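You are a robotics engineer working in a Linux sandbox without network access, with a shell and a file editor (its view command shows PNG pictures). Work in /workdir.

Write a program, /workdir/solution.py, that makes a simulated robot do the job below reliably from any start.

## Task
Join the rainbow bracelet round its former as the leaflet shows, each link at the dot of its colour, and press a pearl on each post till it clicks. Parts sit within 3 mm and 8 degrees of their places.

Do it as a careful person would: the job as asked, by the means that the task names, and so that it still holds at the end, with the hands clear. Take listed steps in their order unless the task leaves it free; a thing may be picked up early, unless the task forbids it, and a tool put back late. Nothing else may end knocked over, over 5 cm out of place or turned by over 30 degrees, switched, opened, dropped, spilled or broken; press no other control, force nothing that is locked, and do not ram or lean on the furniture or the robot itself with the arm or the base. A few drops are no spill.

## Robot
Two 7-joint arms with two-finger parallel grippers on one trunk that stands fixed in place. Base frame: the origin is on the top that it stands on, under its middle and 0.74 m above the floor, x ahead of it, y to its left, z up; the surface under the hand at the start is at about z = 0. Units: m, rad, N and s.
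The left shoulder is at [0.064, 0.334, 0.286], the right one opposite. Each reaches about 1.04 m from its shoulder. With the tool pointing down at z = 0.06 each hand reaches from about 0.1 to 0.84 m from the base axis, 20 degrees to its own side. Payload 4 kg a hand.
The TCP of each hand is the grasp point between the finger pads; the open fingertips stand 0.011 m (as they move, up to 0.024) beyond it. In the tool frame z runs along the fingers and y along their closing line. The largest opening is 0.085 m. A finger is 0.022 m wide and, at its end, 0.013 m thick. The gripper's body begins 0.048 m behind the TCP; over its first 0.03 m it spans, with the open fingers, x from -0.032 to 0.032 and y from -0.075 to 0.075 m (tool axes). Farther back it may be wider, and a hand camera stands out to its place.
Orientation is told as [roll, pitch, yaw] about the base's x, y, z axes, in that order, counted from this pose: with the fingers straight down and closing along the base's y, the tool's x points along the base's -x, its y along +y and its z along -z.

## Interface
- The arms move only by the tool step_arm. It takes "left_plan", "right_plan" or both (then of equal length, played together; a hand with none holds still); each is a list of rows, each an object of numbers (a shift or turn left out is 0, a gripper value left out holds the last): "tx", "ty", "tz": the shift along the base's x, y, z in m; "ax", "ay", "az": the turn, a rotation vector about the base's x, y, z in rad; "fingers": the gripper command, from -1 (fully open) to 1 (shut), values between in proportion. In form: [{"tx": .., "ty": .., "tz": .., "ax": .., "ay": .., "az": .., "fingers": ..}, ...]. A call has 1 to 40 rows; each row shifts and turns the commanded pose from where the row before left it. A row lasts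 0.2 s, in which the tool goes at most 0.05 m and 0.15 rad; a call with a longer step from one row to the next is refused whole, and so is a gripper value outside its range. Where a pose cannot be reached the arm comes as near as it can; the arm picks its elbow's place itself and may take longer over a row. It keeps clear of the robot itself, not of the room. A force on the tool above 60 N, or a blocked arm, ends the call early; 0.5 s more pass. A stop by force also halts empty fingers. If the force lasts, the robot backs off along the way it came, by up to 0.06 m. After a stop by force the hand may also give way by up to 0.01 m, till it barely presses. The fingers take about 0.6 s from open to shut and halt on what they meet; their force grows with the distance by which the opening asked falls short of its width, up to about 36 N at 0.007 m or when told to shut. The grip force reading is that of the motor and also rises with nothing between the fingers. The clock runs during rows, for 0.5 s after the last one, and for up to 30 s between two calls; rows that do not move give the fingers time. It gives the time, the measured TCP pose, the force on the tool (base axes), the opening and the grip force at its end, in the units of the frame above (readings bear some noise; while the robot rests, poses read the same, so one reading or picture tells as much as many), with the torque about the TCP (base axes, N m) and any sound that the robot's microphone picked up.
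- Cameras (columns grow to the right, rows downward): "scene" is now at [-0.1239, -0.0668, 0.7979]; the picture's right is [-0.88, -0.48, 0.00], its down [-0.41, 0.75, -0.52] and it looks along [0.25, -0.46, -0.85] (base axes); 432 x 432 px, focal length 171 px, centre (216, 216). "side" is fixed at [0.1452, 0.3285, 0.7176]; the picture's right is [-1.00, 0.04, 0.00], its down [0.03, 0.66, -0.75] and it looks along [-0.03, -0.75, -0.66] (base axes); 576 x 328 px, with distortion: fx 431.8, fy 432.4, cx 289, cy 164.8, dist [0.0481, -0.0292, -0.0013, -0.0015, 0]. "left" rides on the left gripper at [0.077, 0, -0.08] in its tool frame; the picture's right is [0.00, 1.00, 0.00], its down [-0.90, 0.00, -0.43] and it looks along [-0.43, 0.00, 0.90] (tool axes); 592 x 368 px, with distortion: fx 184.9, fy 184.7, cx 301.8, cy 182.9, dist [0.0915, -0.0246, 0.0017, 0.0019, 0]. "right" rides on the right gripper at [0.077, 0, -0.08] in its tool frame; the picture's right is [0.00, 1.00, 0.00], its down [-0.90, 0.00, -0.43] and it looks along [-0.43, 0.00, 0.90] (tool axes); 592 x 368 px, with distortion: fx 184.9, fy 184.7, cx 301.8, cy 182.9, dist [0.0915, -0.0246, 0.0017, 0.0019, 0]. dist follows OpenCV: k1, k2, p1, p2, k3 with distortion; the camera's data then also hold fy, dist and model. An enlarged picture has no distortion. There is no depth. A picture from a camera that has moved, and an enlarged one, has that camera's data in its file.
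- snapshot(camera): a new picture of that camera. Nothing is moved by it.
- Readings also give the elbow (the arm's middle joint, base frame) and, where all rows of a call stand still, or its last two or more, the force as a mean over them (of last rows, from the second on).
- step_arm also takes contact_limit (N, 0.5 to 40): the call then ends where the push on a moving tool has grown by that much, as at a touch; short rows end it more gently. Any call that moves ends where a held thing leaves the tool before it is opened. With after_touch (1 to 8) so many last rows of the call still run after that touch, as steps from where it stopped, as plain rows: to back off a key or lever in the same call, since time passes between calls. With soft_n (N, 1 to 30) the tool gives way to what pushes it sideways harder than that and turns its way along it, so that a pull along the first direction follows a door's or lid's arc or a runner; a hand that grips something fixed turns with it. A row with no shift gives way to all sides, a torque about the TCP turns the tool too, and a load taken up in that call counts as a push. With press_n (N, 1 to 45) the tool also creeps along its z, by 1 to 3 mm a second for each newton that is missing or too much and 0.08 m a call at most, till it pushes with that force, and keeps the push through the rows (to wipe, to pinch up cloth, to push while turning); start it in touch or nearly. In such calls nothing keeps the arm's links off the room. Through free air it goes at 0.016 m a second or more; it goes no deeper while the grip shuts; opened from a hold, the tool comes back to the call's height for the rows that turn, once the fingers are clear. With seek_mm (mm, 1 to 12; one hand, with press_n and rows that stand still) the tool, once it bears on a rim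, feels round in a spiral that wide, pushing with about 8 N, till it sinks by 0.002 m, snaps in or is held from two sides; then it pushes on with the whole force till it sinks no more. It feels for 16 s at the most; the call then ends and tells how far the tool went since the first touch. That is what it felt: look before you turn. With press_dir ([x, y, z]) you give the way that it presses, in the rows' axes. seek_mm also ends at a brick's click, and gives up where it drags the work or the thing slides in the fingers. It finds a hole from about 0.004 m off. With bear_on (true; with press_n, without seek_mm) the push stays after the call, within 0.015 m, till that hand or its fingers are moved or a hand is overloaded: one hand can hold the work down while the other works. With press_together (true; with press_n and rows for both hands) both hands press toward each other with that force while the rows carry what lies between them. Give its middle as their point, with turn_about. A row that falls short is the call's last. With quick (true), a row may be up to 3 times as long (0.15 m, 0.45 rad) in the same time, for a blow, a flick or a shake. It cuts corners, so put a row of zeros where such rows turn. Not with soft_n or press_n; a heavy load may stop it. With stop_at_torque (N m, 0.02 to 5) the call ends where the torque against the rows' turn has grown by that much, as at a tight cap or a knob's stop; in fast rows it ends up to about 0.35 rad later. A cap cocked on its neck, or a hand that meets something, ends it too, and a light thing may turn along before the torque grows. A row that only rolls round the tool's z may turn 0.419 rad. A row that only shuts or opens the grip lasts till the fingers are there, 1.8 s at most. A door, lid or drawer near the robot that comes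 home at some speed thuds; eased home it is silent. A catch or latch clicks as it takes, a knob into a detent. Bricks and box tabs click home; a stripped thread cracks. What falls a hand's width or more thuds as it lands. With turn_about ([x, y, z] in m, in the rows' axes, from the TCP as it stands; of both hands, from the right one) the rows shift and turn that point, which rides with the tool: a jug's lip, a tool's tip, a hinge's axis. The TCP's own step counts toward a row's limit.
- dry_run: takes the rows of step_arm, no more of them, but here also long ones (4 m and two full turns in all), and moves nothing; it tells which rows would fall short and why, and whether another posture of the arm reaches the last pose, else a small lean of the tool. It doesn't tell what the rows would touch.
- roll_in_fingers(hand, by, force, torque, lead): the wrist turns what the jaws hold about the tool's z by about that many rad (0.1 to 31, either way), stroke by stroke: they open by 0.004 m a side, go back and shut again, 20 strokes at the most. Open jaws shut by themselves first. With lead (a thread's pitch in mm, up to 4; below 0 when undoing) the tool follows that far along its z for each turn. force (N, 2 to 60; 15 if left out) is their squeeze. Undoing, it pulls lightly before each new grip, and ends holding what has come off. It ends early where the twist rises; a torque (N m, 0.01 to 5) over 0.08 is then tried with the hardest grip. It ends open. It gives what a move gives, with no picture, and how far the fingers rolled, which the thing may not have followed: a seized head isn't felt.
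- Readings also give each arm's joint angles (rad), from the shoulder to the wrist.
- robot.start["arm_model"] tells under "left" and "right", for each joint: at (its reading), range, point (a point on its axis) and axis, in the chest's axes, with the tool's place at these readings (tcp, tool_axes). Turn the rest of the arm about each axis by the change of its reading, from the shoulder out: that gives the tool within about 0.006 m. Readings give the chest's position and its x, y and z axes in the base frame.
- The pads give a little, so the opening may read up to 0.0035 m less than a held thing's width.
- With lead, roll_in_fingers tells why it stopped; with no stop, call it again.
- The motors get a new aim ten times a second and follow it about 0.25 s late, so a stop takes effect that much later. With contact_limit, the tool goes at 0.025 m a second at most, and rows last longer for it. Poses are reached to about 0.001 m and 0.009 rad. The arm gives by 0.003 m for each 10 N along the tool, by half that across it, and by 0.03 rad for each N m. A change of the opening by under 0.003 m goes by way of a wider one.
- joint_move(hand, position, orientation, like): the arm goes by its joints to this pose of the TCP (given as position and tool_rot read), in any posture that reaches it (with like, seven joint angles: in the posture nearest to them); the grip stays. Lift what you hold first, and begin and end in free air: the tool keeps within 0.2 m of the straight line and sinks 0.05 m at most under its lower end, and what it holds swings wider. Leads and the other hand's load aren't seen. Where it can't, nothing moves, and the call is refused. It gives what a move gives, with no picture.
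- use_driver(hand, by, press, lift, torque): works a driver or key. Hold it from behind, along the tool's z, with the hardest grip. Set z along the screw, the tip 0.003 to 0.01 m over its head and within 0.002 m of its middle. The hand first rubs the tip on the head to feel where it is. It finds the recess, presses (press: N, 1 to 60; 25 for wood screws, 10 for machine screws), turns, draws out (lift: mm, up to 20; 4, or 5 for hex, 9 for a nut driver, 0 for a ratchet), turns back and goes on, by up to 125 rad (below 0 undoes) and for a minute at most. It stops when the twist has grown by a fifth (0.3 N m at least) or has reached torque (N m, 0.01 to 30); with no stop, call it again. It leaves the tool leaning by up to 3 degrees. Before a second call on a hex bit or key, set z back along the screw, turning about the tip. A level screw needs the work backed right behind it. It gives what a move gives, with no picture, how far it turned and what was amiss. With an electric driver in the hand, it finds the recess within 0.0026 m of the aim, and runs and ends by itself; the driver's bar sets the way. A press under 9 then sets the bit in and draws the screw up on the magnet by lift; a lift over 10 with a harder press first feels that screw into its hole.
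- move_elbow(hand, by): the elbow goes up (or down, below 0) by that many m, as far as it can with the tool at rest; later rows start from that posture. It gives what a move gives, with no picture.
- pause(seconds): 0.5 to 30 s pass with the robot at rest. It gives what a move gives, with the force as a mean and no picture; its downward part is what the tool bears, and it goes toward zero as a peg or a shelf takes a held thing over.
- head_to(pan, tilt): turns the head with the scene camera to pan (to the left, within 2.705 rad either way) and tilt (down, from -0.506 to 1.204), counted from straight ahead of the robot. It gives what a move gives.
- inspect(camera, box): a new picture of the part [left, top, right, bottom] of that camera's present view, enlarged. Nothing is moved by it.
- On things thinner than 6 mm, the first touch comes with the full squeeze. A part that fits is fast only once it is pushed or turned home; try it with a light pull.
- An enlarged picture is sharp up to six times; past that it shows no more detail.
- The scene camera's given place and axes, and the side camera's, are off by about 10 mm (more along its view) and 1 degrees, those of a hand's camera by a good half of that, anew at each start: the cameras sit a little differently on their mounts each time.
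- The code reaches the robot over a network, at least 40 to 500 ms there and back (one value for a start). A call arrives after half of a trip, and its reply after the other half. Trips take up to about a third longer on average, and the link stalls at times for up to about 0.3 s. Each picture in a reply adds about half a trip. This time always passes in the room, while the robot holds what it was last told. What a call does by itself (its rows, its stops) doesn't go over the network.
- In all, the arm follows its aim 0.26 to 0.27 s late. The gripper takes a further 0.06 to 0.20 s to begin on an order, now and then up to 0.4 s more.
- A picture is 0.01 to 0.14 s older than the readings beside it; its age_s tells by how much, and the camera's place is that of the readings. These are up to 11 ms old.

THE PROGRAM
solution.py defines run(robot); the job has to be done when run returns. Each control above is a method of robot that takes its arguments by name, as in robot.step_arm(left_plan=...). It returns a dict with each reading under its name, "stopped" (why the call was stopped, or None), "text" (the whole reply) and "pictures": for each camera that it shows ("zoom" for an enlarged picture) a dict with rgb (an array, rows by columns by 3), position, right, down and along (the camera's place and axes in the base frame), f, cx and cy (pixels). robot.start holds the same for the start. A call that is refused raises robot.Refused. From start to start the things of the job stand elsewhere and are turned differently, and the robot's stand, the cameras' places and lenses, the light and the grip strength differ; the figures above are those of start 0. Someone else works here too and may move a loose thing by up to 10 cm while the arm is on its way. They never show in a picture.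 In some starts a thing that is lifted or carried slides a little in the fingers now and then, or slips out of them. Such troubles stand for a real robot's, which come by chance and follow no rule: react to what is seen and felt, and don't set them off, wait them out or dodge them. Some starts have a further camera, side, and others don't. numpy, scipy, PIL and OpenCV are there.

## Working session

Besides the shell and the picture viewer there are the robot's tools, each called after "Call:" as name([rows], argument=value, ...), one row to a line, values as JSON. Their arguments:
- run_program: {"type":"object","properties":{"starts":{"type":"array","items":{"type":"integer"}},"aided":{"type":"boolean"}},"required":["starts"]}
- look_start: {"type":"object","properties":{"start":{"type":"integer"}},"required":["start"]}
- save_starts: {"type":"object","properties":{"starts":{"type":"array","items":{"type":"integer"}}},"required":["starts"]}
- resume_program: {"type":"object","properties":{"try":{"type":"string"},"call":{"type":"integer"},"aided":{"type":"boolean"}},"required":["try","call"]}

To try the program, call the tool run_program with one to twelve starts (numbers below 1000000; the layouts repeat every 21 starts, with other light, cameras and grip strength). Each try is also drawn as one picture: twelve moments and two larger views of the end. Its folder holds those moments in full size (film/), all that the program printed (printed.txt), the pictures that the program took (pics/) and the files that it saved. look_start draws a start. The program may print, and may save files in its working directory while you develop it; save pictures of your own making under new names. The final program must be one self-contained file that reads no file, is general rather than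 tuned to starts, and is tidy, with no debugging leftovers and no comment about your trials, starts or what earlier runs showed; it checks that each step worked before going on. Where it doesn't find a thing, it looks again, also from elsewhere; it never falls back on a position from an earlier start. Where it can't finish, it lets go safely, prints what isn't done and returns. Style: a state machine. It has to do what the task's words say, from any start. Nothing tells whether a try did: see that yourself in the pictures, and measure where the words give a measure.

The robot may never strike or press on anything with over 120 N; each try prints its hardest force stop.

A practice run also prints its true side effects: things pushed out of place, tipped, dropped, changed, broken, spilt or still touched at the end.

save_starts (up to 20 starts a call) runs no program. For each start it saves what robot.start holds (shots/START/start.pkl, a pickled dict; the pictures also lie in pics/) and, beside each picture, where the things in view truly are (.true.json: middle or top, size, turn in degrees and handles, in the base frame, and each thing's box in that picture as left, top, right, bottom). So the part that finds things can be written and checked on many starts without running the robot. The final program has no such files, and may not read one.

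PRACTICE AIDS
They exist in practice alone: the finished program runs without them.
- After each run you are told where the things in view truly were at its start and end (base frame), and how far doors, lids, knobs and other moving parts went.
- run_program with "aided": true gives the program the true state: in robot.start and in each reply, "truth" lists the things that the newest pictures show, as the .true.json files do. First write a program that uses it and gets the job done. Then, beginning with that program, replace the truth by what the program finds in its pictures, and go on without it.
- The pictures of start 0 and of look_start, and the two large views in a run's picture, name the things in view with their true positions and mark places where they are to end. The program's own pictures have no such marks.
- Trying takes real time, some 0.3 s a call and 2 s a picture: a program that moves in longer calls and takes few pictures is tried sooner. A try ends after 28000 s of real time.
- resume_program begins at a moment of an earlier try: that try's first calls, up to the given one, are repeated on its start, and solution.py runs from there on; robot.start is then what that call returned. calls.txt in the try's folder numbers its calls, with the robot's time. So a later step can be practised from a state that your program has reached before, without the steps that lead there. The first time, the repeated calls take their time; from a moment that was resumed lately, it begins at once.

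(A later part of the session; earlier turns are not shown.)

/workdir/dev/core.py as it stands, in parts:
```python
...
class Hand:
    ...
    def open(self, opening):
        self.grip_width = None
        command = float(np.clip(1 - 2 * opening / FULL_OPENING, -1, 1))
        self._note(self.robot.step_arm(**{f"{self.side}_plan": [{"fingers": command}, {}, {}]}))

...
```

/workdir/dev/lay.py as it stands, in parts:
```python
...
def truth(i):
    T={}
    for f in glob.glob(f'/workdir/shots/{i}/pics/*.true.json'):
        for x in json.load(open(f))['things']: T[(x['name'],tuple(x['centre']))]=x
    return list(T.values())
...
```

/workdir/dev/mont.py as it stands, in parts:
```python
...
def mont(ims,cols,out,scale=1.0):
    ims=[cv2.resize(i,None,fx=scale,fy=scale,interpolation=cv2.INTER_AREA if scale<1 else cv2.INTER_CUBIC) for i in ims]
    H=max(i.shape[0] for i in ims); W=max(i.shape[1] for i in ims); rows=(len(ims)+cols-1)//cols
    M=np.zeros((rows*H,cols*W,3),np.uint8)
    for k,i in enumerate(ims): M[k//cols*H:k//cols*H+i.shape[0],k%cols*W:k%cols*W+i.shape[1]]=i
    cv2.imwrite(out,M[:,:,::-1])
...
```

```bash
cd /workdir && cat dev/lib.py dev/viz.py dev/mont.py dev/lay.py dev/exp.py; ls runs runs/017* ; cat shots/1/*scene*.true.json | head -100; ls shots/1
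```

```text
import numpy as np, cv2, pickle, time
from scipy.spatial.transform import Rotation as Rot
R0=np.diag([-1.,1.,-1.])
def rv(v): return Rot.from_rotvec(v).as_matrix()
def logR(R): return Rot.from_matrix(R).as_rotvec()
def Rz(a): return rv([0,0,a])
def from_rpy(r): return Rot.from_euler('xyz',r).as_matrix()@R0
def to_rpy(R): return Rot.from_matrix(R@R0.T).as_euler('xyz')
def tool(yaw,lean=0.,roll=0.):
    """yaw of the tool; lean about closing axis (+: body moves to the tool's +x (camera) side)"""
    return Rz(yaw)@R0@rv([0,-lean,0])@rv([roll,0,0])
class Arm:
    def __init__(s,m,chest=np.array([0,0,0.2858])):
        s.at=np.array(m['at']); s.rng=np.array(m['range']); s.P=np.array(m['point'])+chest
        s.A=np.array(m['axis']); s.A/=np.linalg.norm(s.A,axis=1)[:,None]
        s.tcp=np.array(m['tcp'])+chest; s.R=np.array(m['tool_axes']).T
    def fk(s,q):
        R=np.eye(3); t=np.zeros(3); P=[];A=[];F=[]
        for i in range(7):
            p=R@s.P[i]+t; a=R@s.A[i]; P.append(p);A.append(a)
            Q=rv(a*(q[i]-s.at[i])); R=Q@R; t=Q@(t-p)+p; F.append((R,t))
        return R@s.tcp+t,R@s.R,np.array(P),np.array(A),F
class Bot:
    def __init__(s,robot):
        s.r=robot; s.last=robot.start; s.log=[]
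    def pose(s,h): return np.array(s.last[h+'_position']),from_rpy(s.last[h+'_tool_rot'])
    def q(s,h): return np.array(s.last[h+'_joint angles'])
    def rows(s,p0,R0_,p1,R1,dl=0.04,da=0.13):
        d=np.array(p1)-p0; w=logR(R1@R0_.T); n=int(max(1,np.ceil(np.linalg.norm(d)/dl),np.ceil(np.linalg.norm(w)/da)))
        return [dict(tx=d[0]/n,ty=d[1]/n,tz=d[2]/n,ax=w[0]/n,ay=w[1]/n,az=w[2]/n) for _ in range(n)]
    def step(s,h,rows,**k):
        r=s.r.step_arm(**{h+'_plan':rows},**k); s.last=r; return r
    def go(s,h,p,R=None,dl=0.04,da=0.13,fingers=None,**k):
        p0,R_=s.pose(h); R=R_ if R is None else R
        rows=s.rows(p0,R_,p,R,dl,da)
        if fingers is not None:
            for x in rows: x['fingers']=fingers
        while rows:
            r=s.step(h,rows[:40],**k); rows=rows[40:]
            if r['stopped']: break
        p1,R1=s.pose(h)
        print('go',h,np.round(p,4),'err',np.round((p1-p)*1e3,1),np.round(logR(R1@R.T),3),'q',r[h+'_joint angles'],'stop',r['stopped'])
        return r
    def jm(s,h,p,R,like=None):
        k={} if like is None else dict(like=[float(x) for x in like])
        r=s.r.joint_move(hand=h,position=[float(x) for x in p],orientation=[float(x) for x in to_rpy(R)],**k); s.last=r
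        print('jm',h,np.round(p,4),r[h+'_position'],'q',r[h+'_joint angles'],r['stopped']); return r
    def dry(s,h,poses):
        p0,R_=s.pose(h); rows=[]
        for p,R in poses:
            rows+=s.rows(p0,R_,p,R,9,9); p0,R_=np.array(p),R
        return s.r.dry_run(**{h+'_plan':rows})['text']
    def zoom(s,cam,pic,X,z=6):
        u,v=project(pic,np.array([X]))[0]; H,W=pic['rgb'].shape[:2]; w,h=W/z/2,H/z/2
        u=np.clip(u,w,W-w); v=np.clip(v,h,H-h)
        return s.r.inspect(camera=cam,box=[float(u-w),float(v-h),float(u+w),float(v+h)])['pictures']['zoom']
def project(pic,X):
    R=np.array([pic['right'],pic['down'],pic['along']]); c=(np.asarray(X)-pic['position'])@R.T
    x,y=c[:,0]/c[:,2],c[:,1]/c[:,2]
    if pic.get('dist') is not None:
        k1,k2,p1,p2,k3=pic['dist']; r2=x*x+y*y; g=1+k1*r2+k2*r2*r2+k3*r2**3
        x,y=x*g+2*p1*x*y+p2*(r2+2*x*x),y*g+p1*(r2+2*y*y)+2*p2*x*y
    return np.stack([pic['f']*x+pic['cx'],pic.get('fy',pic['f'])*y+pic['cy']],1)

def skew(a):
    K=np.zeros(a.shape[:-1]+(3,3)); K[...,0,1]=-a[...,2];K[...,0,2]=a[...,1];K[...,1,0]=a[...,2];K[...,1,2]=-a[...,0];K[...,2,0]=-a[...,1];K[...,2,1]=a[...,0]; return K
def bfk(s,q):
    N=len(q); R=np.broadcast_to(np.eye(3),(N,3,3)); t=np.zeros((N,3)); P=np.zeros((N,7,3)); A=np.zeros((N,7,3))
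    for i in range(7):
        K=skew(s.A[i]); d=(q[:,i]-s.at[i])[:,None,None]
        Q=np.eye(3)+np.sin(d)*K+(1-np.cos(d))*(K@K)
        P[:,i]=R@s.P[i]+t; A[:,i]=R@s.A[i]
        R=R@Q; t=P[:,i]-R@s.P[i]
    return R@s.tcp+t,R@s.R,P,A
def bik(s,p,R,q,it=60,m=0.03):
    q=q.copy()
    for k in range(it):
        x,Rx,P,A=bfk(s,q)
        e=np.concatenate([p-x,0.3*Rot.from_matrix(R@Rx.transpose(0,2,1)).as_rotvec()],1)
        J=np.concatenate([np.cross(A,x[:,None]-P),0.3*A],2).transpose(0,2,1)
        dq=(J.transpose(0,2,1)@np.linalg.solve(J@J.transpose(0,2,1)+1e-4*np.eye(6),e[...,None]))[...,0]
        dq*=np.minimum(1,0.5/(np.abs(dq).max(1,keepdims=True)+1e-9))
        q=np.clip(q+dq,s.rng[:,0]+m,s.rng[:,1]-m)
    return q,np.linalg.norm(e,axis=1)<3e-4,P
def best_q(s,p,R,q0=None,n=200):
    g=np.random.default_rng(0); q=g.uniform(s.rng[:,0],s.rng[:,1],(n,7))
    q,ok,P=bik(s,np.array(p),R,q); q,P=q[ok],P[ok]
    if not len(q): return None
    mg=np.minimum(q-s.rng[:,0],s.rng[:,1]-q)
    c=-3*P[:,3,2]+np.maximum(0,0.7-mg).sum(1)
    if q0 is not None: c+=0.05*np.abs(q-q0).sum(1)
    return q[np.argmin(c)]
import json,glob
def load_pics(run,kind='zoom'):
    out=[]
    for f in sorted(glob.glob(f'/workdir/runs/{run}/pics/*_{kind}.png')):
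        d=json.load(open(f[:-3]+'json')); d={k:(np.array(v) if isinstance(v,list) else v) for k,v in d.items()}
        d['rgb']=cv2.imread(f)[:,:,::-1].copy(); d['file']=f; out.append(d)
    return out
from core import *
from mont import mont
def draw(view,kind,T,hidden=None,im=None,col=(0,255,0)):
    im=view.rgb.copy() if im is None else im
    P=apply(T,shape_of(kind).contour(apply(inverse(T),view.eye))[0])
    if hidden is not None: P=P[~hidden(P,view.eye)]
    for u in view.project(P): cv2.circle(im,(int(u[0]*16),int(u[1]*16)),12,col,-1,cv2.LINE_AA,4)
    return im
def show(T): return np.round(T[:3,3]*1e3,2).tolist(),np.round(Rotation.from_matrix(T[:3,:3]).as_euler('xyz',degrees=True),1).tolist()
import cv2,numpy as np,pickle,sys
def mont(ims,cols,out,scale=1.0):
    ims=[cv2.resize(i,None,fx=scale,fy=scale,interpolation=cv2.INTER_AREA if scale<1 else cv2.INTER_CUBIC) for i in ims]
    H=max(i.shape[0] for i in ims); W=max(i.shape[1] for i in ims); rows=(len(ims)+cols-1)//cols
    M=np.zeros((rows*H,cols*W,3),np.uint8)
    for k,i in enumerate(ims): M[k//cols*H:k//cols*H+i.shape[0],k%cols*W:k%cols*W+i.shape[1]]=i
    cv2.imwrite(out,M[:,:,::-1])
if __name__=='__main__':
    p=pickle.load(open(sys.argv[1],'rb'))
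    if len(sys.argv)>4: p=[p[i] for i in eval(sys.argv[4])]
    mont([x['rgb'] for x in p],int(sys.argv[2]),'/workdir/my/a.png',float(sys.argv[3]))
import json,glob,pickle,numpy as np
def truth(i):
    T={}
    for f in glob.glob(f'/workdir/shots/{i}/pics/*.true.json'):
        for x in json.load(open(f))['things']: T[(x['name'],tuple(x['centre']))]=x
    return list(T.values())
if __name__=='__main__':
  for i in range(21):
    t=truth(i); st=[x for x in t if x['name']=='starter link']
    if st: a=np.radians(st[0]['yaw']); c=np.array(st[0]['centre'][:2])-0.0336*np.array([np.cos(a),np.sin(a)])
    else: a=np.radians(45); c=np.array([0.1552,-0.340 if i in(12,20) else -0.2688])
    R=np.array([[np.cos(a),np.sin(a)],[-np.sin(a),np.cos(a)]])
    def loc(x): return np.round(R@(np.array(x['centre'][:2])-c)*1000).astype(int).tolist(),round((x['yaw']-np.degrees(a)+180)%360-180)
    print(i,'leaf',[loc(x) for x in t if 'leaflet' in x['name']],'pad',[loc(x) for x in t if 'pad' in x['name']],'links',[loc(x) for x in t if x['name']=='bracelet link'],[ (x['name'],loc(x)[0]) for x in t if 'pot' in x['name'] or 'tape' in x['name']])
import sys,pickle; sys.path.insert(0,'/workdir/dev')
from viz import *
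import lib
class X:
    def __init__(s,robot,start=8,side='left'):
        st=pickle.load(open(f'/workdir/shots/{start}/start.pkl','rb')); rd=dict(robot.start)
        robot.start=dict(robot.start); robot.start['pictures']=st['pictures']
        s.r=robot; s.h=Hand(robot,side,rd); s.h.mount,s.F=pickle.load(open('/workdir/dev/cal8b.pkl','rb')); s.arm=Arm(st['arm_model'][side],shift(z=0.2858)); s.ims=[]; s.data=[]
    def jm(s,T):
        q,c=s.arm.solve(T[None]); q=q[0]; print(' jm',np.round(s.h.joints,2),'->',np.round(q,2),c)
        s.h._note(s.r.joint_move(hand=s.h.side,position=T[:3,3].tolist(),orientation=lib.to_rpy(T[:3,:3]).tolist(),like=q.tolist())); print('    got',np.round(s.h.joints,2),s.err(T))
    def err(s,T): d,w=difference(T,s.h.pose); return np.round(d*1e3,1).tolist(),np.round(w*1e3).tolist()
    def adjust(s,T,tol=0.3*MM,n=6):
        for i in range(n):
            d,w=difference(s.h.pose,T); g=1 if norm(d)>2*MM else 0.6; s.h.play(s.h.rows_through([pose(s.h.pose[:3,3]+g*d,rotation(w*(norm(w)>0.012)*g)@s.h.pose[:3,:3])],0.02,0.1)+[{},{}]); print('   adj',s.err(T))
            d,w=difference(T,s.h.pose)
            if norm(d[:2])<tol and abs(d[2])<2*tol and norm(w)<0.013: break
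    def rep(s,tag,r=None):
        r=s.h.readings; print(tag,r[s.h.side+'_position'],r[s.h.side+'_ft_force'],'open',r[s.h.side+'_opening'],r[s.h.side+'_gripper_force'],'stop',r['stopped'],[l for l in r['text'].split('\n') if not l.startswith(('left_','right_','chest','head','time','left joints','right joints'))] if tag[0]=='!' else '')
    def look(s,p,span):
        v=s.h.look(p,span); s.h.bias=s.h.bias+v.tool[:3,3]-s.h.pose[:3,3]; return v
    def done(s): 
        if s.ims: mont(s.ims,3,'/workdir/my/a.png')
        pickle.dump(s.data,open('data.pkl','wb'))
def grasp(yaw,lean,width,low,dx=0):
    """tool pose in part frame with the pad's lowest corner at x=dx, z=low"""
    R=tool_axes(yaw,lean); c=np.array([np.sign(lean)*PAD_HALF_WIDTH,0,tip_reach(width)])
    return pose(np.array([0,0,low])+dx*rotation([0,0,yaw])@[-1,0,0]-R@c,R)
def locate(x,kind,c,yaw=None,z=0.0004):
    v=x.look(np.array(c),0.11); sh=shape_of(kind)
    B=sorted(blobs(v.mask(kind),400),key=lambda b:norm(b[0]-v.project(np.array(c)))); p=v.on_plane(B[0][0],0.012); best=None
    for a in np.arange(0,360,10)*DEG:
        T=pose([p[0],p[1],z],rotation([0,0,a]))@shift(x=-0.003); s=silhouette(v,sh.coloured_pieces,T); iou=(s&B[0][2]).sum()/(s|B[0][2]).sum()
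        if best is None or iou>best[0]: best=(iou,T)
    f=fit_shape([v],kind,best[1],[5*MM,5*MM,0.2*MM,.002,.002,0.2]); print(kind,'iou',round(best[0],2),show(f.pose),round(f.score,2)); return f.pose,v
def inhand(x,kind,held,opening):
    h=x.h; T=h.pose@held; v=x.look(apply(T,shape_of(kind).middle),0.06 if kind!='pearl' else 0.02); T=v.tool@held; cov=finger_cover(v.tool,opening)
    f=fit_shape([v],kind,T,[0.5*MM,0.5*MM,0.5*MM,1*DEG,0.5*DEG,1*DEG],spreads=(0.5,0.35,0.25,0.18,0.18),hidden=cov,axes=v.tool[:3,:3]); print(' in hand',show(inverse(T)@f.pose),round(f.score,2))
    x.ims.append(draw(v,kind,f.pose,cov)); x.data.append((kind,v.rgb,v.told,v.focal,v.centre,opening,held)); return inverse(v.tool)@f.pose
def do_link(x,kind,c,gyaw,lean,width,low,dx,off=(0,0,0),stop_z=-0.002,ay=-150):
    h=x.h; h.set_opening(width+0.014)
    T=pose([c[0],c[1],0.11],tool_axes(ay*DEG,-25*DEG)); x.jm(T); h.rest()
    P,v=locate(x,kind,c); G=grasp(gyaw*DEG,lean*DEG,width,low,dx)
    x.jm(shift(z=0.06)@P@G); h.rest(); v=x.look(P[:3,3],0.08); f=fit_shape([v],kind,P,[5*MM,5*MM,0.2*MM,.002,.002,0.2]); P=f.pose; print(show(P),f.score); x.ims.append(draw(v,kind,P)); assert f.score>0.45
    h.move([P@G]); x.adjust(P@G,0.5*MM,3); h.set_opening(0); h.rest(); x.rep('!grip'); held=inverse(h.pose)@P
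    h.move([shift(z=0.05)@P@G]); h.rest(); held=inhand(x,kind,held,h.opening)
    S=seat_of(x.F,kind)@shift(*off[:2],0)@turn(z=off[2]); up=0.003 if kind in POST_COLOURS else 0.0185
    x.jm(shift(z=0.08)@S@inverse(held)); h.move([shift(z=up+0.003)@S@inverse(held)]); h.rest(); held=inhand(x,kind,held,h.opening)
    x.adjust(shift(z=up+0.002)@S@inverse(held))
    r=h.move([shift(z=stop_z)@S@inverse(held)],length=0.7*MM,contact_limit=6); x.rep('!down'); print('  at',x.err(S@inverse(held))); h.rest(); x.rep('!rest'); print('  at',x.err(S@inverse(held)))
    inhand(x,kind,held,h.opening)
    h.set_opening(width+0.012); x.rep('!open'); h.move([shift(z=0.04)@h.pose]); h.rest()
    S=seat_of(x.F,kind); v=x.look(S[:3,3]+[0,0,0.01],0.07); f=fit_shape([v],kind,S,[3*MM]*3+[5*DEG]*3); print('placed',show(inverse(S)@f.pose),round(f.score,2)); x.ims.append(draw(v,kind,f.pose))
    h.move([shift(z=0.08)@h.pose])

def sink(x,T,step,n,limit=30):
    h=x.h
    for i in range(n):
        r=h.play([{'tz':-step},{},{}]); print('   z',x.err(T)[0],r[h.side+'_ft_force'],r['stopped'],[l for l in r['text'].split('\n') if not l.startswith(('left_','right_','chest','head','time','left joints','right joints'))])
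        if r[h.side+'_ft_force'][2]>limit: break
def do_pearl(x,c,post,yaw,lean,off=(0,0),yaw2=None):
    h=x.h; h.set_opening(0.028); P=pose([c[0],c[1],0.0053],rotation([0,0,yaw*DEG])); G=grasp(0,lean*DEG,0.013,0.0017,-0.001)
    x.jm(shift(z=0.04)@P@G); h.rest(); v=x.look(P[:3,3]+[0,0,0.005],0.04); f=fit_shape([v],'pearl',P,[5*MM,5*MM,0.1*MM,.001,.001,0.001]); P=f.pose; print(show(P),f.score); x.ims.append(draw(v,'pearl',P)); assert f.score>0.45
    h.move([P@G]); x.adjust(P@G,0.4*MM,4); h.set_opening(0); h.rest(); x.rep('!grip'); held=inverse(h.pose)@P
    h.move([shift(z=0.05)@P@G]); h.rest(); held=inhand(x,'pearl',held,h.opening)
    S=pose(apply(x.F,polar(RING_RADIUS,post*DEG,LINK_HEIGHT))+[off[0],off[1],0],rotation([0,0,(yaw if yaw2 is None else yaw2)*DEG]))
    x.jm(shift(z=0.04)@S@inverse(held)); h.move([shift(z=0.012)@S@inverse(held)]); h.rest(); held=inhand(x,'pearl',held,h.opening)
    x.adjust(shift(z=0.010)@S@inverse(held)); sink(x,S@inverse(held),1*MM,18)
    inhand(x,'pearl',held,h.opening)
    h.set_opening(0.024); x.rep('!open'); h.move([shift(z=0.03)@h.pose]); h.rest()
    v=x.look(S[:3,3]+[0,0,0.005],0.04); f=fit_shape([v],'pearl',S,[3*MM]*3+[.001]*3); print('placed',show(inverse(S)@f.pose),round(f.score,2)); x.ims.append(draw(v,'pearl',f.pose))
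runs:
002_start1
003_start1
005_start1
006_start8
007_start8
008_start1
009_start1
010_start8
011_start8
012_start8
013_start8
014_start8
015_start8
016_start8
017_start8

runs/017_start8:
calls.txt
data.pkl
film
film.png
pics
printed.txt
solution.py
pics
start.pklcat: 'shots/1/*scene*.true.json': No such file or directory
```

View /workdir/start0/pics/000_scene.png

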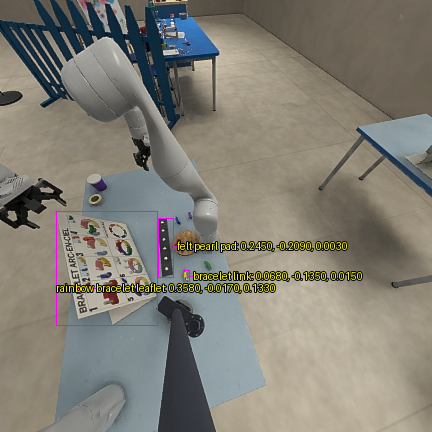

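View /workdir/start0/pics/000_side.png

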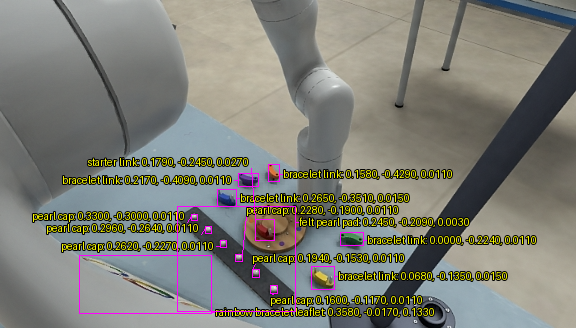

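```bash
cd /workdir && python3 dev/lay.py; python3 - <<'E'
import sys; sys.path.insert(0,'dev')
from lay import truth
import json
for x in truth(1): print(json.dumps(x)[:260])
import pickle
s=pickle.load(open('shots/1/start.pkl','rb'))
print(s.keys()); print(s['arm_model']['left']); print(s['text'])
E
cat runs/017_start8/printed.txt | tail -50
```

```text
0 leaf [([321, 35], -73)] pad [([106, -21], -92)] links [([-111, -115], -20), ([33, 156], 5), ([-78, 141], -155), ([19, -136], 13), ([-55, -143], 23)] []
1 leaf [([331, 110], -76)] pad [] links [([-75, -95], -36), ([48, 163], 45), ([-61, 109], -177), ([35, -100], 38), ([-17, -167], 5)] []
2 leaf [([342, -16], -101)] pad [] links [([-38, -134], -30), ([-5, 194], -1), ([44, 204], -180), ([30, -176], 10), ([85, -285], 5)] []
3 leaf [([302, -84], -87)] pad [] links [([-58, -139], -30), ([61, 112], 21), ([12, 170], -163), ([14, -199], 28), ([-100, -235], 40)] [('masking tape roll', [451, -400])]
4 leaf [([314, 69], -96)] pad [([102, -77], -94)] links [([-78, -122], -28), ([97, 175], 5), ([46, 212], 167), ([1, -115], 40), ([-68, -234], 12)] []
5 leaf [([338, 100], -86)] pad [([156, -50], -84)] links [([-84, -90], -32), ([-5, 193], 6), ([-60, 131], -179), ([81, -172], 28), ([3, -210], 42)] []
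6 leaf [([321, 89], -99)] pad [([121, 6], -95)] links [([27, -197], -27), ([42, 116], 5), ([-44, 120], -136), ([55, -99], -12), ([-24, -117], 40)] []
7 leaf [([333, 15], -89)] pad [([130, -79], -91)] links [([-91, -133], 10), ([62, 161], 28), ([-34, 139], 174), ([20, -119], 34), ([40, -187], 20)] [('masking tape roll', [451, -400]), ('sealed paste pot', [430, -500])]
8 leaf [([261, 73], -91)] pad [([115, -36], -89)] links [([-27, -159], -2), ([115, 175], 1), ([29, 215], -156), ([24, -141], 43), ([7, -235], 35)] []
9 leaf [([319, -88], -100)] pad [([111, -14], -90)] links [([-66, -110], -23), ([-8, 135], -10), ([-60, 153], -137), ([25, -130], 14), ([46, -293], 4)] []
10 leaf [([342, 40], -105)] pad [] links [([9, -153], 3), ([65, 194], 17), ([-66, 138], 167), ([73, -112], 30), ([-125, -204], 18)] []
11 leaf [([298, 127], -84)] pad [([106, 11], -84)] links [([6, 168], 19), ([-54, 141], -177), ([12, -112], 27), ([10, -298], 40)] []
12 leaf [([351, 16], -85)] pad [([122, -100], -103)] links [([-57, -153], 5), ([106, 161], 27), ([57, 121], -180), ([-102, -25], 38), ([-37, -280], 19)] []
13 leaf [([348, -7], -93)] pad [] links [([-104, -134], 2), ([-11, 132], -11), ([27, 203], -147), ([59, -165], 58), ([30, -292], 31)] []
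14 leaf [([345, 89], -93)] pad [([160, 28], -98)] links [([42, -129], -25), ([56, 190], 21), ([-4, 210], 168), ([-89, -78], 56), ([-39, -261], 19)] [('masking tape roll', [451, -400]), ('sealed paste pot', [430, -500])]
15 leaf [([319, 25], -75)] pad [] links [([-93, -159], -58), ([-3, 137], 17), ([-80, 130], -144), ([7, -161], 43), ([-3, -279], -10)] [('masking tape roll', [451, -400]), ('sealed paste pot', [430, -500])]
16 leaf [([290, -120], -93)] pad [([127, 1], -94)] links [([-13, -140], -13), ([49, 167], 19), ([-75, 139], 156), ([73, -206], 42), ([-14, -253], -20)] [('masking tape roll', [451, -400])]
17 leaf [([345, -44], -78)] pad [([141, 79], -85)] links [([-16, -178], -51), ([64, 98], 0), ([10, 130], -164), ([36, -112], 8), ([65, -262], 7)] [('masking tape roll', [451, -400])]
18 leaf [([313, 74], -85)] pad [([121, -88], -92)] links [([-91, -74], -24), ([22, 129], -12), ([-99, 124], -160), ([22, -173], 45), ([-33, -256], -20)] [('masking tape roll', [451, -400])]
19 leaf [([301, -102], -84)] pad [([126, 42], -91)] links [([-96, -100], -3), ([7, 166], -23), ([-71, 106], -155), ([7, -132], 19), ([-62, -169], -2)] [('masking tape roll', [451, -400]), ('sealed paste pot', [430, -500])]
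20 leaf [([342, -75], -98)] pad [([164, -34], -88)] links [([-69, -141], -13), ([86, 119], 10), ([-30, 197], -160), ([73, -137], 50), ([95, -285], 0)] [('sealed paste pot', [430, -500])]
{"name": "bracelet link", "centre": [0.169, -0.389, 0.011], "size": [0.017, 0.048, 0.021], "yaw": 9.0, "tilt": 0, "foot_top_z": [0.0, 0.021], "box": [62, -57, 84, -48]}
{"name": "bracelet link", "centre": [0.074, -0.12, 0.015], "size": [0.017, 0.048, 0.029], "yaw": 90.0, "tilt": 0, "foot_top_z": [0.0, 0.029]}
{"name": "bracelet link", "centre": [0.035, -0.235, 0.011], "size": [0.017, 0.048, 0.021], "yaw": -132.0, "tilt": 0, "foot_top_z": [0.0, 0.021]}
{"name": "bracelet link", "centre": [0.251, -0.315, 0.015], "size": [0.017, 0.048, 0.029], "yaw": 83.0, "tilt": 0, "foot_top_z": [0.0, 0.029], "box": [115, -20, 140, 21]}
{"name": "bracelet link", "centre": [0.261, -0.399, 0.011], "size": [0.017, 0.048, 0.021], "yaw": 50.0, "tilt": 0, "foot_top_z": [0.0, 0.021], "box": [69, -10, 94, 22]}
{"name": "pearl cap", "centre": [0.151, -0.103, 0.011], "size": [0.013, 0.013, 0.011], "yaw": -42.0, "tilt": 0, "foot_top_z": [0.005, 0.016]}
{"name": "pearl cap", "centre": [0.189, -0.136, 0.011], "size": [0.013, 0.013, 0.011], "yaw": -42.0, "tilt": 0, "foot_top_z": [0.005, 0.016], "box": [224, -57, 234, -41]}
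{"name": "pearl cap", "centre": [0.226, -0.169, 0.011], "size": [0.013, 0.013, 0.011], "yaw": -42.0, "tilt": 0, "foot_top_z": [0.005, 0.016], "box": [208, -23, 217, -10]}
{"name": "pearl cap", "centre": [0.263, -0.202, 0.011], "size": [0.013, 0.013, 0.011], "yaw": -42.0, "tilt": 0, "foot_top_z": [0.005, 0.016], "box": [193, 7, 203, 19]}
{"name": "pearl cap", "centre": [0.301, -0.236, 0.011], "size": [0.013, 0.013, 0.011], "yaw": -42.0, "tilt": 0, "foot_top_z": [0.005, 0.016], "box": [180, 35, 190, 44]}
{"name": "pearl cap", "centre": [0.338, -0.269, 0.011], "size": [0.013, 0.013, 0.011], "yaw": -42.0, "tilt": 0, "foot_top_z": [0.005, 0.016], "box": [168, 60, 178, 69]}
{"name": "rainbow bracelet leaflet", "centre": [0.312, 0.043, 0.133], "size": [0.42, 0.193, 0.265], "yaw": -31.0, "tilt": 0, "foot_top_z": [0.0, 0.265], "box": [242, -62, 518, 224]}
{"name": "starter link", "centre": [0.179, -0.245, 0.027], "size": [0.017, 0.048, 0.029], "yaw": 45.0, "tilt": 0, "foot_top_z": [0.012, 0.041], "box": [135, -62, 165, -44]}
dict_keys(['stopped', 'text', 'time', 'left_position', 'left_tool_rot', 'left_ft_force', 'left_torque', 'left_opening', 'left_gripper_force', 'left_joint angles', 'left_elbow', 'right_position', 'right_tool_rot', 'right_ft_force', 'right_torque', 'right_opening', 'right_gripper_force', 'right_joint angles', 'right_elbow', 'chest position', 'chest axes', 'head pan, tilt', 'pictures', 'arm_model'])
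{'at': [0.59463, 0.55711, -0.25552, 0.94283, 0.13439, 1.65562, 2.33996], 'range': [[-3.05433, 3.05433], [-2.19911, 2.19911], [-3.05433, 3.05433], [0.03491, 2.53073], [-3.05433, 3.05433], [-2.04204, 2.04204], [-3.05433, 3.05433]], 'point': [[0.06, 0.33, -0.1283], [0.063, 0.3345, 0.0], [0.1587, 0.2774, 0.1786], [0.2463, 0.2108, 0.358], [0.3862, 0.0573, 0.3766], [0.4595, -0.0186, 0.3856], [0.4594, -0.0188, 0.2181]], 'axis': [[0.0, 0.0, -1.0], [0.5601, 0.8284, 0.0], [0.438, -0.2961, 0.8488], [0.7196, 0.6814, -0.1336], [0.6933, -0.7156, 0.0848], [0.7182, 0.6958, 0.0], [0.0001, -0.0001, -1.0]], 'slides': [False, False, False, False, False, False, False], 'tcp': [0.4594, -0.0188, 0.0761], 'tool_axes': [[-1.0, -0.0004, -0.0001], [-0.0004, 1.0, -0.0001], [0.0001, -0.0001, -1.0]]}
time: 0.0
left_position: [0.4594, -0.0187, 0.3618]
left_tool_rot: [0.0, 0.0, 0.0]
left_ft_force: [0.4, 0.8, 0.1]
left_torque: [0.01, -0.02, -0.02]
left_opening: 0.0853
left_gripper_force: 0.1
left_joint angles: [0.595, 0.557, -0.255, 0.942, 0.134, 1.656, 2.34]
left_elbow: [0.2441, 0.2093, 0.6438]
right_position: [0.3856, -0.4942, 0.3039]
right_tool_rot: [0.0, 0.0, 0.0]
right_ft_force: [-0.2, 0.1, 0.1]
right_torque: [-0.01, -0.01, 0.02]
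right_opening: 0.085
right_gripper_force: 0.1
right_joint angles: [0.037, 0.157, 0.599, 1.721, -0.093, 1.292, -2.559]
right_elbow: [0.1287, -0.3329, 0.6989]
chest position: [0.0002, -0.0, 0.2857]
chest axes: [[1.0, 0.0004, 0.0], [-0.0004, 1.0, 0.0], [0.0, 0.0, 1.0]]
head pan, tilt: [-0.567, 1.201]
   z [-0.5, 0.0, 4.7] [-0.4, 0.2, 1.0] None []
   z [-0.4, -0.2, 3.2] [0.5, -0.9, 0.4] None []
   z [0.8, 0.2, 2.6] [0.0, 0.4, 0.3] None []
   z [0.7, 0.3, 2.3] [-0.9, -0.3, 2.7] None []
   z [0.4, 0.4, 2.2] [1.6, -0.3, 3.4] None []
   z [0.7, 0.2, 2.1] [-1.0, -0.1, 6.6] None []
   z [0.9, -0.3, 2.0] [-1.3, 0.8, 8.6] None []
   z [0.4, -0.3, 1.1] [-1.3, 1.4, 8.9] None ['heard: snap']
   z [0.5, -0.4, 1.1] [-1.5, 2.5, 11.0] None []
   z [0.4, -0.5, 1.1] [-0.9, 1.9, 12.4] None []
   z [0.3, -0.4, 1.1] [-0.5, 0.7, 14.0] None []
   z [0.6, -0.4, 1.0] [-2.4, 0.1, 16.9] None []
   z [0.6, -0.6, 0.7] [-0.9, 1.4, 17.8] None []
 in hand ([-0.02, -0.02, 0.33], [0.0, 0.2, 0.0]) 0.92
!open [0.4039, 0.0316, 0.0613] [-0.5, 0.0, 0.1] open 0.0246 0.1 stop None []
placed ([-0.11, -0.39, 2.84], [0.0, 0.0, -0.0]) 0.98
 jm [ 0.43  0.92 -0.21  1.32 -0.12  1.35  2.6 ] -> [ 0.59  0.83 -0.1   1.57 -0.26  1.18  2.62] [0.11015192]
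    got [ 0.6   0.83 -0.1   1.57 -0.26  1.18  2.62] ([-0.2, 1.1, 0.7], [-0.0, -2.0, -5.0])
([315.82, 11.92, 5.33], [0.0, 0.0, 0.0]) 0.9502015488408456
   adj ([-0.3, -0.0, -0.0], [-0.0, 0.0, 3.0])
!grip [0.3195, 0.0114, 0.0338] [-0.8, -0.3, -0.6] open 0.0133 25.5 stop None []
 in hand ([0.15, -0.14, 0.24], [0.1, 0.1, -0.0]) 0.93
 jm [ 0.59  0.81 -0.1   1.57 -0.27  1.2   2.61] -> [ 0.37  0.86 -0.2   1.4  -0.11  1.35  2.65] [0.24029448]
    got [ 0.35  0.86 -0.23  1.39 -0.1   1.36  2.64] ([-0.7, 0.5, -0.1], [-2.0, 7.0, -1.0])
 in hand ([-0.06, -0.02, 0.17], [-0.1, 0.1, 0.0]) 0.91
   adj ([-0.1, -0.2, 1.1], [2.0, -9.0, -2.0])
   adj ([1.2, -0.0, 0.1], [2.0, -9.0, -1.0])
   adj ([0.3, -0.2, 0.5], [2.0, -9.0, -2.0])
   adj ([0.2, -0.1, 0.4], [2.0, -9.0, -2.0])
   z [0.2, -0.0, 9.0] [0.6, -0.4, 0.0] None []
   z [0.1, -0.1, 8.0] [-0.6, 0.2, 0.7] None []
   z [0.1, -0.2, 6.9] [0.6, 0.0, 0.7] None []
   z [0.2, -0.1, 6.0] [-0.1, -0.4, -0.4] None []
   z [0.2, -0.2, 6.1] [-0.9, 0.0, 0.6] None []
   z [0.1, -0.3, 4.0] [-0.2, 0.8, 1.2] None []
   z [0.1, -0.3, 4.2] [-0.1, -0.4, -0.7] None []
   z [0.2, -0.4, 2.2] [0.3, -0.4, 0.3] None []
   z [-0.1, 0.1, 2.1] [-0.4, -1.0, 2.7] None []
   z [0.0, -0.3, 2.0] [-0.7, -0.3, 4.3] None []
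   z [0.1, -0.2, 1.9] [0.4, -1.5, 7.4] None []
   z [0.3, -0.2, 1.8] [-0.1, -1.2, 8.1] None []
   z [-0.2, -0.4, 0.9] [-0.9, -2.1, 9.6] None ['heard: snap']
   z [-0.1, -0.5, 0.9] [-1.1, -0.2, 11.2] None []
   z [0.0, -0.5, 0.9] [-1.1, 0.1, 10.2] None []
   z [0.1, -0.5, 0.9] [-2.2, 0.0, 12.1] None []
   z [0.1, -0.4, 0.8] [-2.0, -0.9, 15.0] None []
   z [0.3, -0.4, 0.8] [-1.6, -2.1, 15.9] None []
 in hand ([-0.05, 0.04, 0.3], [0.0, 0.1, 0.0]) 0.91
!open [0.4023, 0.0688, 0.0621] [-0.4, -0.3, 0.5] open 0.0233 0.0 stop None []
placed ([-0.03, -0.94, 2.63], [-0.0, 0.0, -0.0]) 0.97
```

```bash
cd /workdir && ls runs/*/pics | head -150; ls runs/*/*.pkl; cat runs/008_start1/calls.txt; cat dev/t1.py dev/t3.py
```

```text
runs/002_start1/pics:
000_left.json
000_left.png
000_right.json
000_right.png
000_scene.json
000_scene.png
000_side.json
000_side.png

runs/003_start1/pics:
000_left.json
000_left.png
000_right.json
000_right.png
000_scene.json
000_scene.png
000_side.json
000_side.png
001_zoom.json
001_zoom.png
002_zoom.json
002_zoom.png
003_zoom.json
003_zoom.png
004_zoom.json
004_zoom.png
005_right.json
005_right.png

runs/005_start1/pics:
000_left.json
000_left.png
000_right.json
000_right.png
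000_scene.json
000_scene.png
000_side.json
000_side.png
001_zoom.json
001_zoom.png
002_zoom.json
002_zoom.png
003_zoom.json
003_zoom.png

runs/006_start8/pics:
000_left.json
000_left.png
000_right.json
000_right.png
000_scene.json
000_scene.png
000_side.json
000_side.png

runs/007_start8/pics:
000_left.json
000_left.png
000_right.json
000_right.png
000_scene.json
000_scene.png
000_side.json
000_side.png
005_left.json
005_left.png
006_zoom.json
006_zoom.png
007_zoom.json
007_zoom.png
013_left.json
013_left.png
014_zoom.json
014_zoom.png
015_zoom.json
015_zoom.png
021_left.json
021_left.png
022_zoom.json
022_zoom.png
023_zoom.json
023_zoom.png

runs/008_start1/pics:
000_left.json
000_left.png
000_right.json
000_right.png
000_scene.json
000_scene.png
000_side.json
000_side.png
003_scene.json
003_scene.png
004_side.json
004_side.png
007_left.json
007_left.png
008_scene.json
008_scene.png
010_left.json
010_left.png
011_scene.json
011_scene.png

runs/010_start8/pics:
000_left.json
000_left.png
000_right.json
000_right.png
000_scene.json
000_scene.png
000_side.json
000_side.png
022_left.json
022_left.png
023_zoom.json
023_zoom.png
024_zoom.json
024_zoom.png
028_left.json
028_left.png
029_zoom.json
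029_zoom.png
030_zoom.json
030_zoom.png
034_left.json
034_left.png
035_zoom.json
035_zoom.png
036_zoom.json
036_zoom.png
043_left.json
043_left.png
044_zoom.json
044_zoom.png
045_zoom.json
045_zoom.png
049_left.json
049_left.png
050_zoom.json
050_zoom.png
051_zoom.json
051_zoom.png
055_left.json
055_left.png
056_zoom.json
056_zoom.png
057_zoom.json
runs/007_start8/pics.pkl
runs/008_start1/pics.pkl
runs/010_start8/cal.pkl
runs/012_start8/data.pkl
runs/013_start8/data.pkl
runs/014_start8/data.pkl
runs/015_start8/data.pkl
runs/016_start8/data.pkl
runs/017_start8/data.pkl
1 8.2 s joint_move
2 8.3 s snapshot
3 8.4 s snapshot
4 21.7 s joint_move
5 21.8 s snapshot
6 21.9 s snapshot
7 24.8 s joint_move
8 24.8 s snapshot
9 24.9 s snapshot
import pickle,time,lib
from viz import *
D=pickle.load(open('/workdir/runs/010_start8/cal.pkl','rb'))
for sel in (range(1,15),(1,3,5,12,14),(2,4,6,8,9),(6,7,8,10,13)):
    t=time.time(); S=[]
    for i in sel:
        v=View(D[i]['zoom']); f=find_former(v); S.append((v,f[1]))
    m,F,e=calibrate(S,f[0]); print([len(s[1]) for s in S],np.round(m*1e3,2),show(F),round(e,2),round(time.time()-t,1))
    if len(sel)>10: M,FF=m,F
pickle.dump((M,FF),open('cal8b.pkl','wb'))
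g=np.random.default_rng(0); seat=seat_of(FF,'red')
for i in range(1,15):
    t=time.time(); v=View(D[i]['red'],M); f=fit_shape([v],'red',seat@shift(*g.normal(0,1*MM,3))@turn(*g.normal(0,2*DEG,3)),[3*MM]*3+[5*DEG]*3)
    print(show(inverse(seat)@f.pose),round(f.score,2),round(time.time()-t,2))
from viz import *
import pickle,sys
def circ(im,v,c,r,col):
    u=v.project(np.array(c,float))
    if u[0]>-1e3: cv2.circle(im,(int(u[0]*S*4),int(u[1]*S*4)),int(r*v.pixels_per_metre(np.array(c))*S*4),col,1,cv2.LINE_AA,2)
def line(im,v,P,col):
    u=v.project(np.array(P,float))*S
    if (u>-1e3).all(): cv2.polylines(im,[np.round(u*4).astype(np.int32)],False,col,1,cv2.LINE_AA,2)
ims=[];S=1.5
for i in (2,4,5,11,10,33):
    s=pickle.load(open(f'/workdir/shots/{i}/start.pkl','rb')); v=View(s['pictures']['side']); im=cv2.resize(v.rgb,None,fx=S,fy=S,interpolation=cv2.INTER_CUBIC)
    for z in (0,0.04): line(im,v,polar(0.055,np.linspace(0,6.3,30),z),(255,0,0))
    for z in (0.04,0.1): line(im,v,[[-0.07,-.03,z],[0.075,-.03,z],[0.075,.03,z],[-.07,.03,z],[-.07,-.03,z]],(255,255,0))
    line(im,v,[[0.035,0,0.09],[-0.16,0,0.72]],(0,255,0))
    for side in ('left','right'):
        a=Arm(s['arm_model'][side],pose(s['chest position'],np.array(s['chest axes']).T)); T,P,A=a.forward(np.array([s[side+'_joint angles']])); T=T[0];P=P[0]
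        line(im,v,np.vstack([a.foot,P,T[:3,3]]),(255,0,255))
        for p in P: circ(im,v,p,0.05,(255,0,255))
        for z in (0,): line(im,v,a.foot+polar(0.046,np.linspace(0,6.3,30),z),(255,0,0))
        for c,r in (((0.077,0,-0.08),0.02),((0.06,0,-0.185),0.04),((0,0,-0.09),0.045),((0,0.055,-0.05),0.022),((0,-0.055,-0.05),0.022)): circ(im,v,apply(T,np.array(c)),r,(0,255,255))
    ims.append(im)
mont(ims,2,'/workdir/my/a.png')
```

```bash
cd /workdir && python3 - <<'E'
import sys; sys.path.insert(0,'dev')
from mont import mont
import pickle
ims=[pickle.load(open(f'shots/{i}/start.pkl','rb'))['pictures']['scene']['rgb'] for i in (1,2,3,8,9,11,12,15,16,17,19,20)]
mont(ims,4,'my/a.png',1.0)
E
```

```text
(no output)
```

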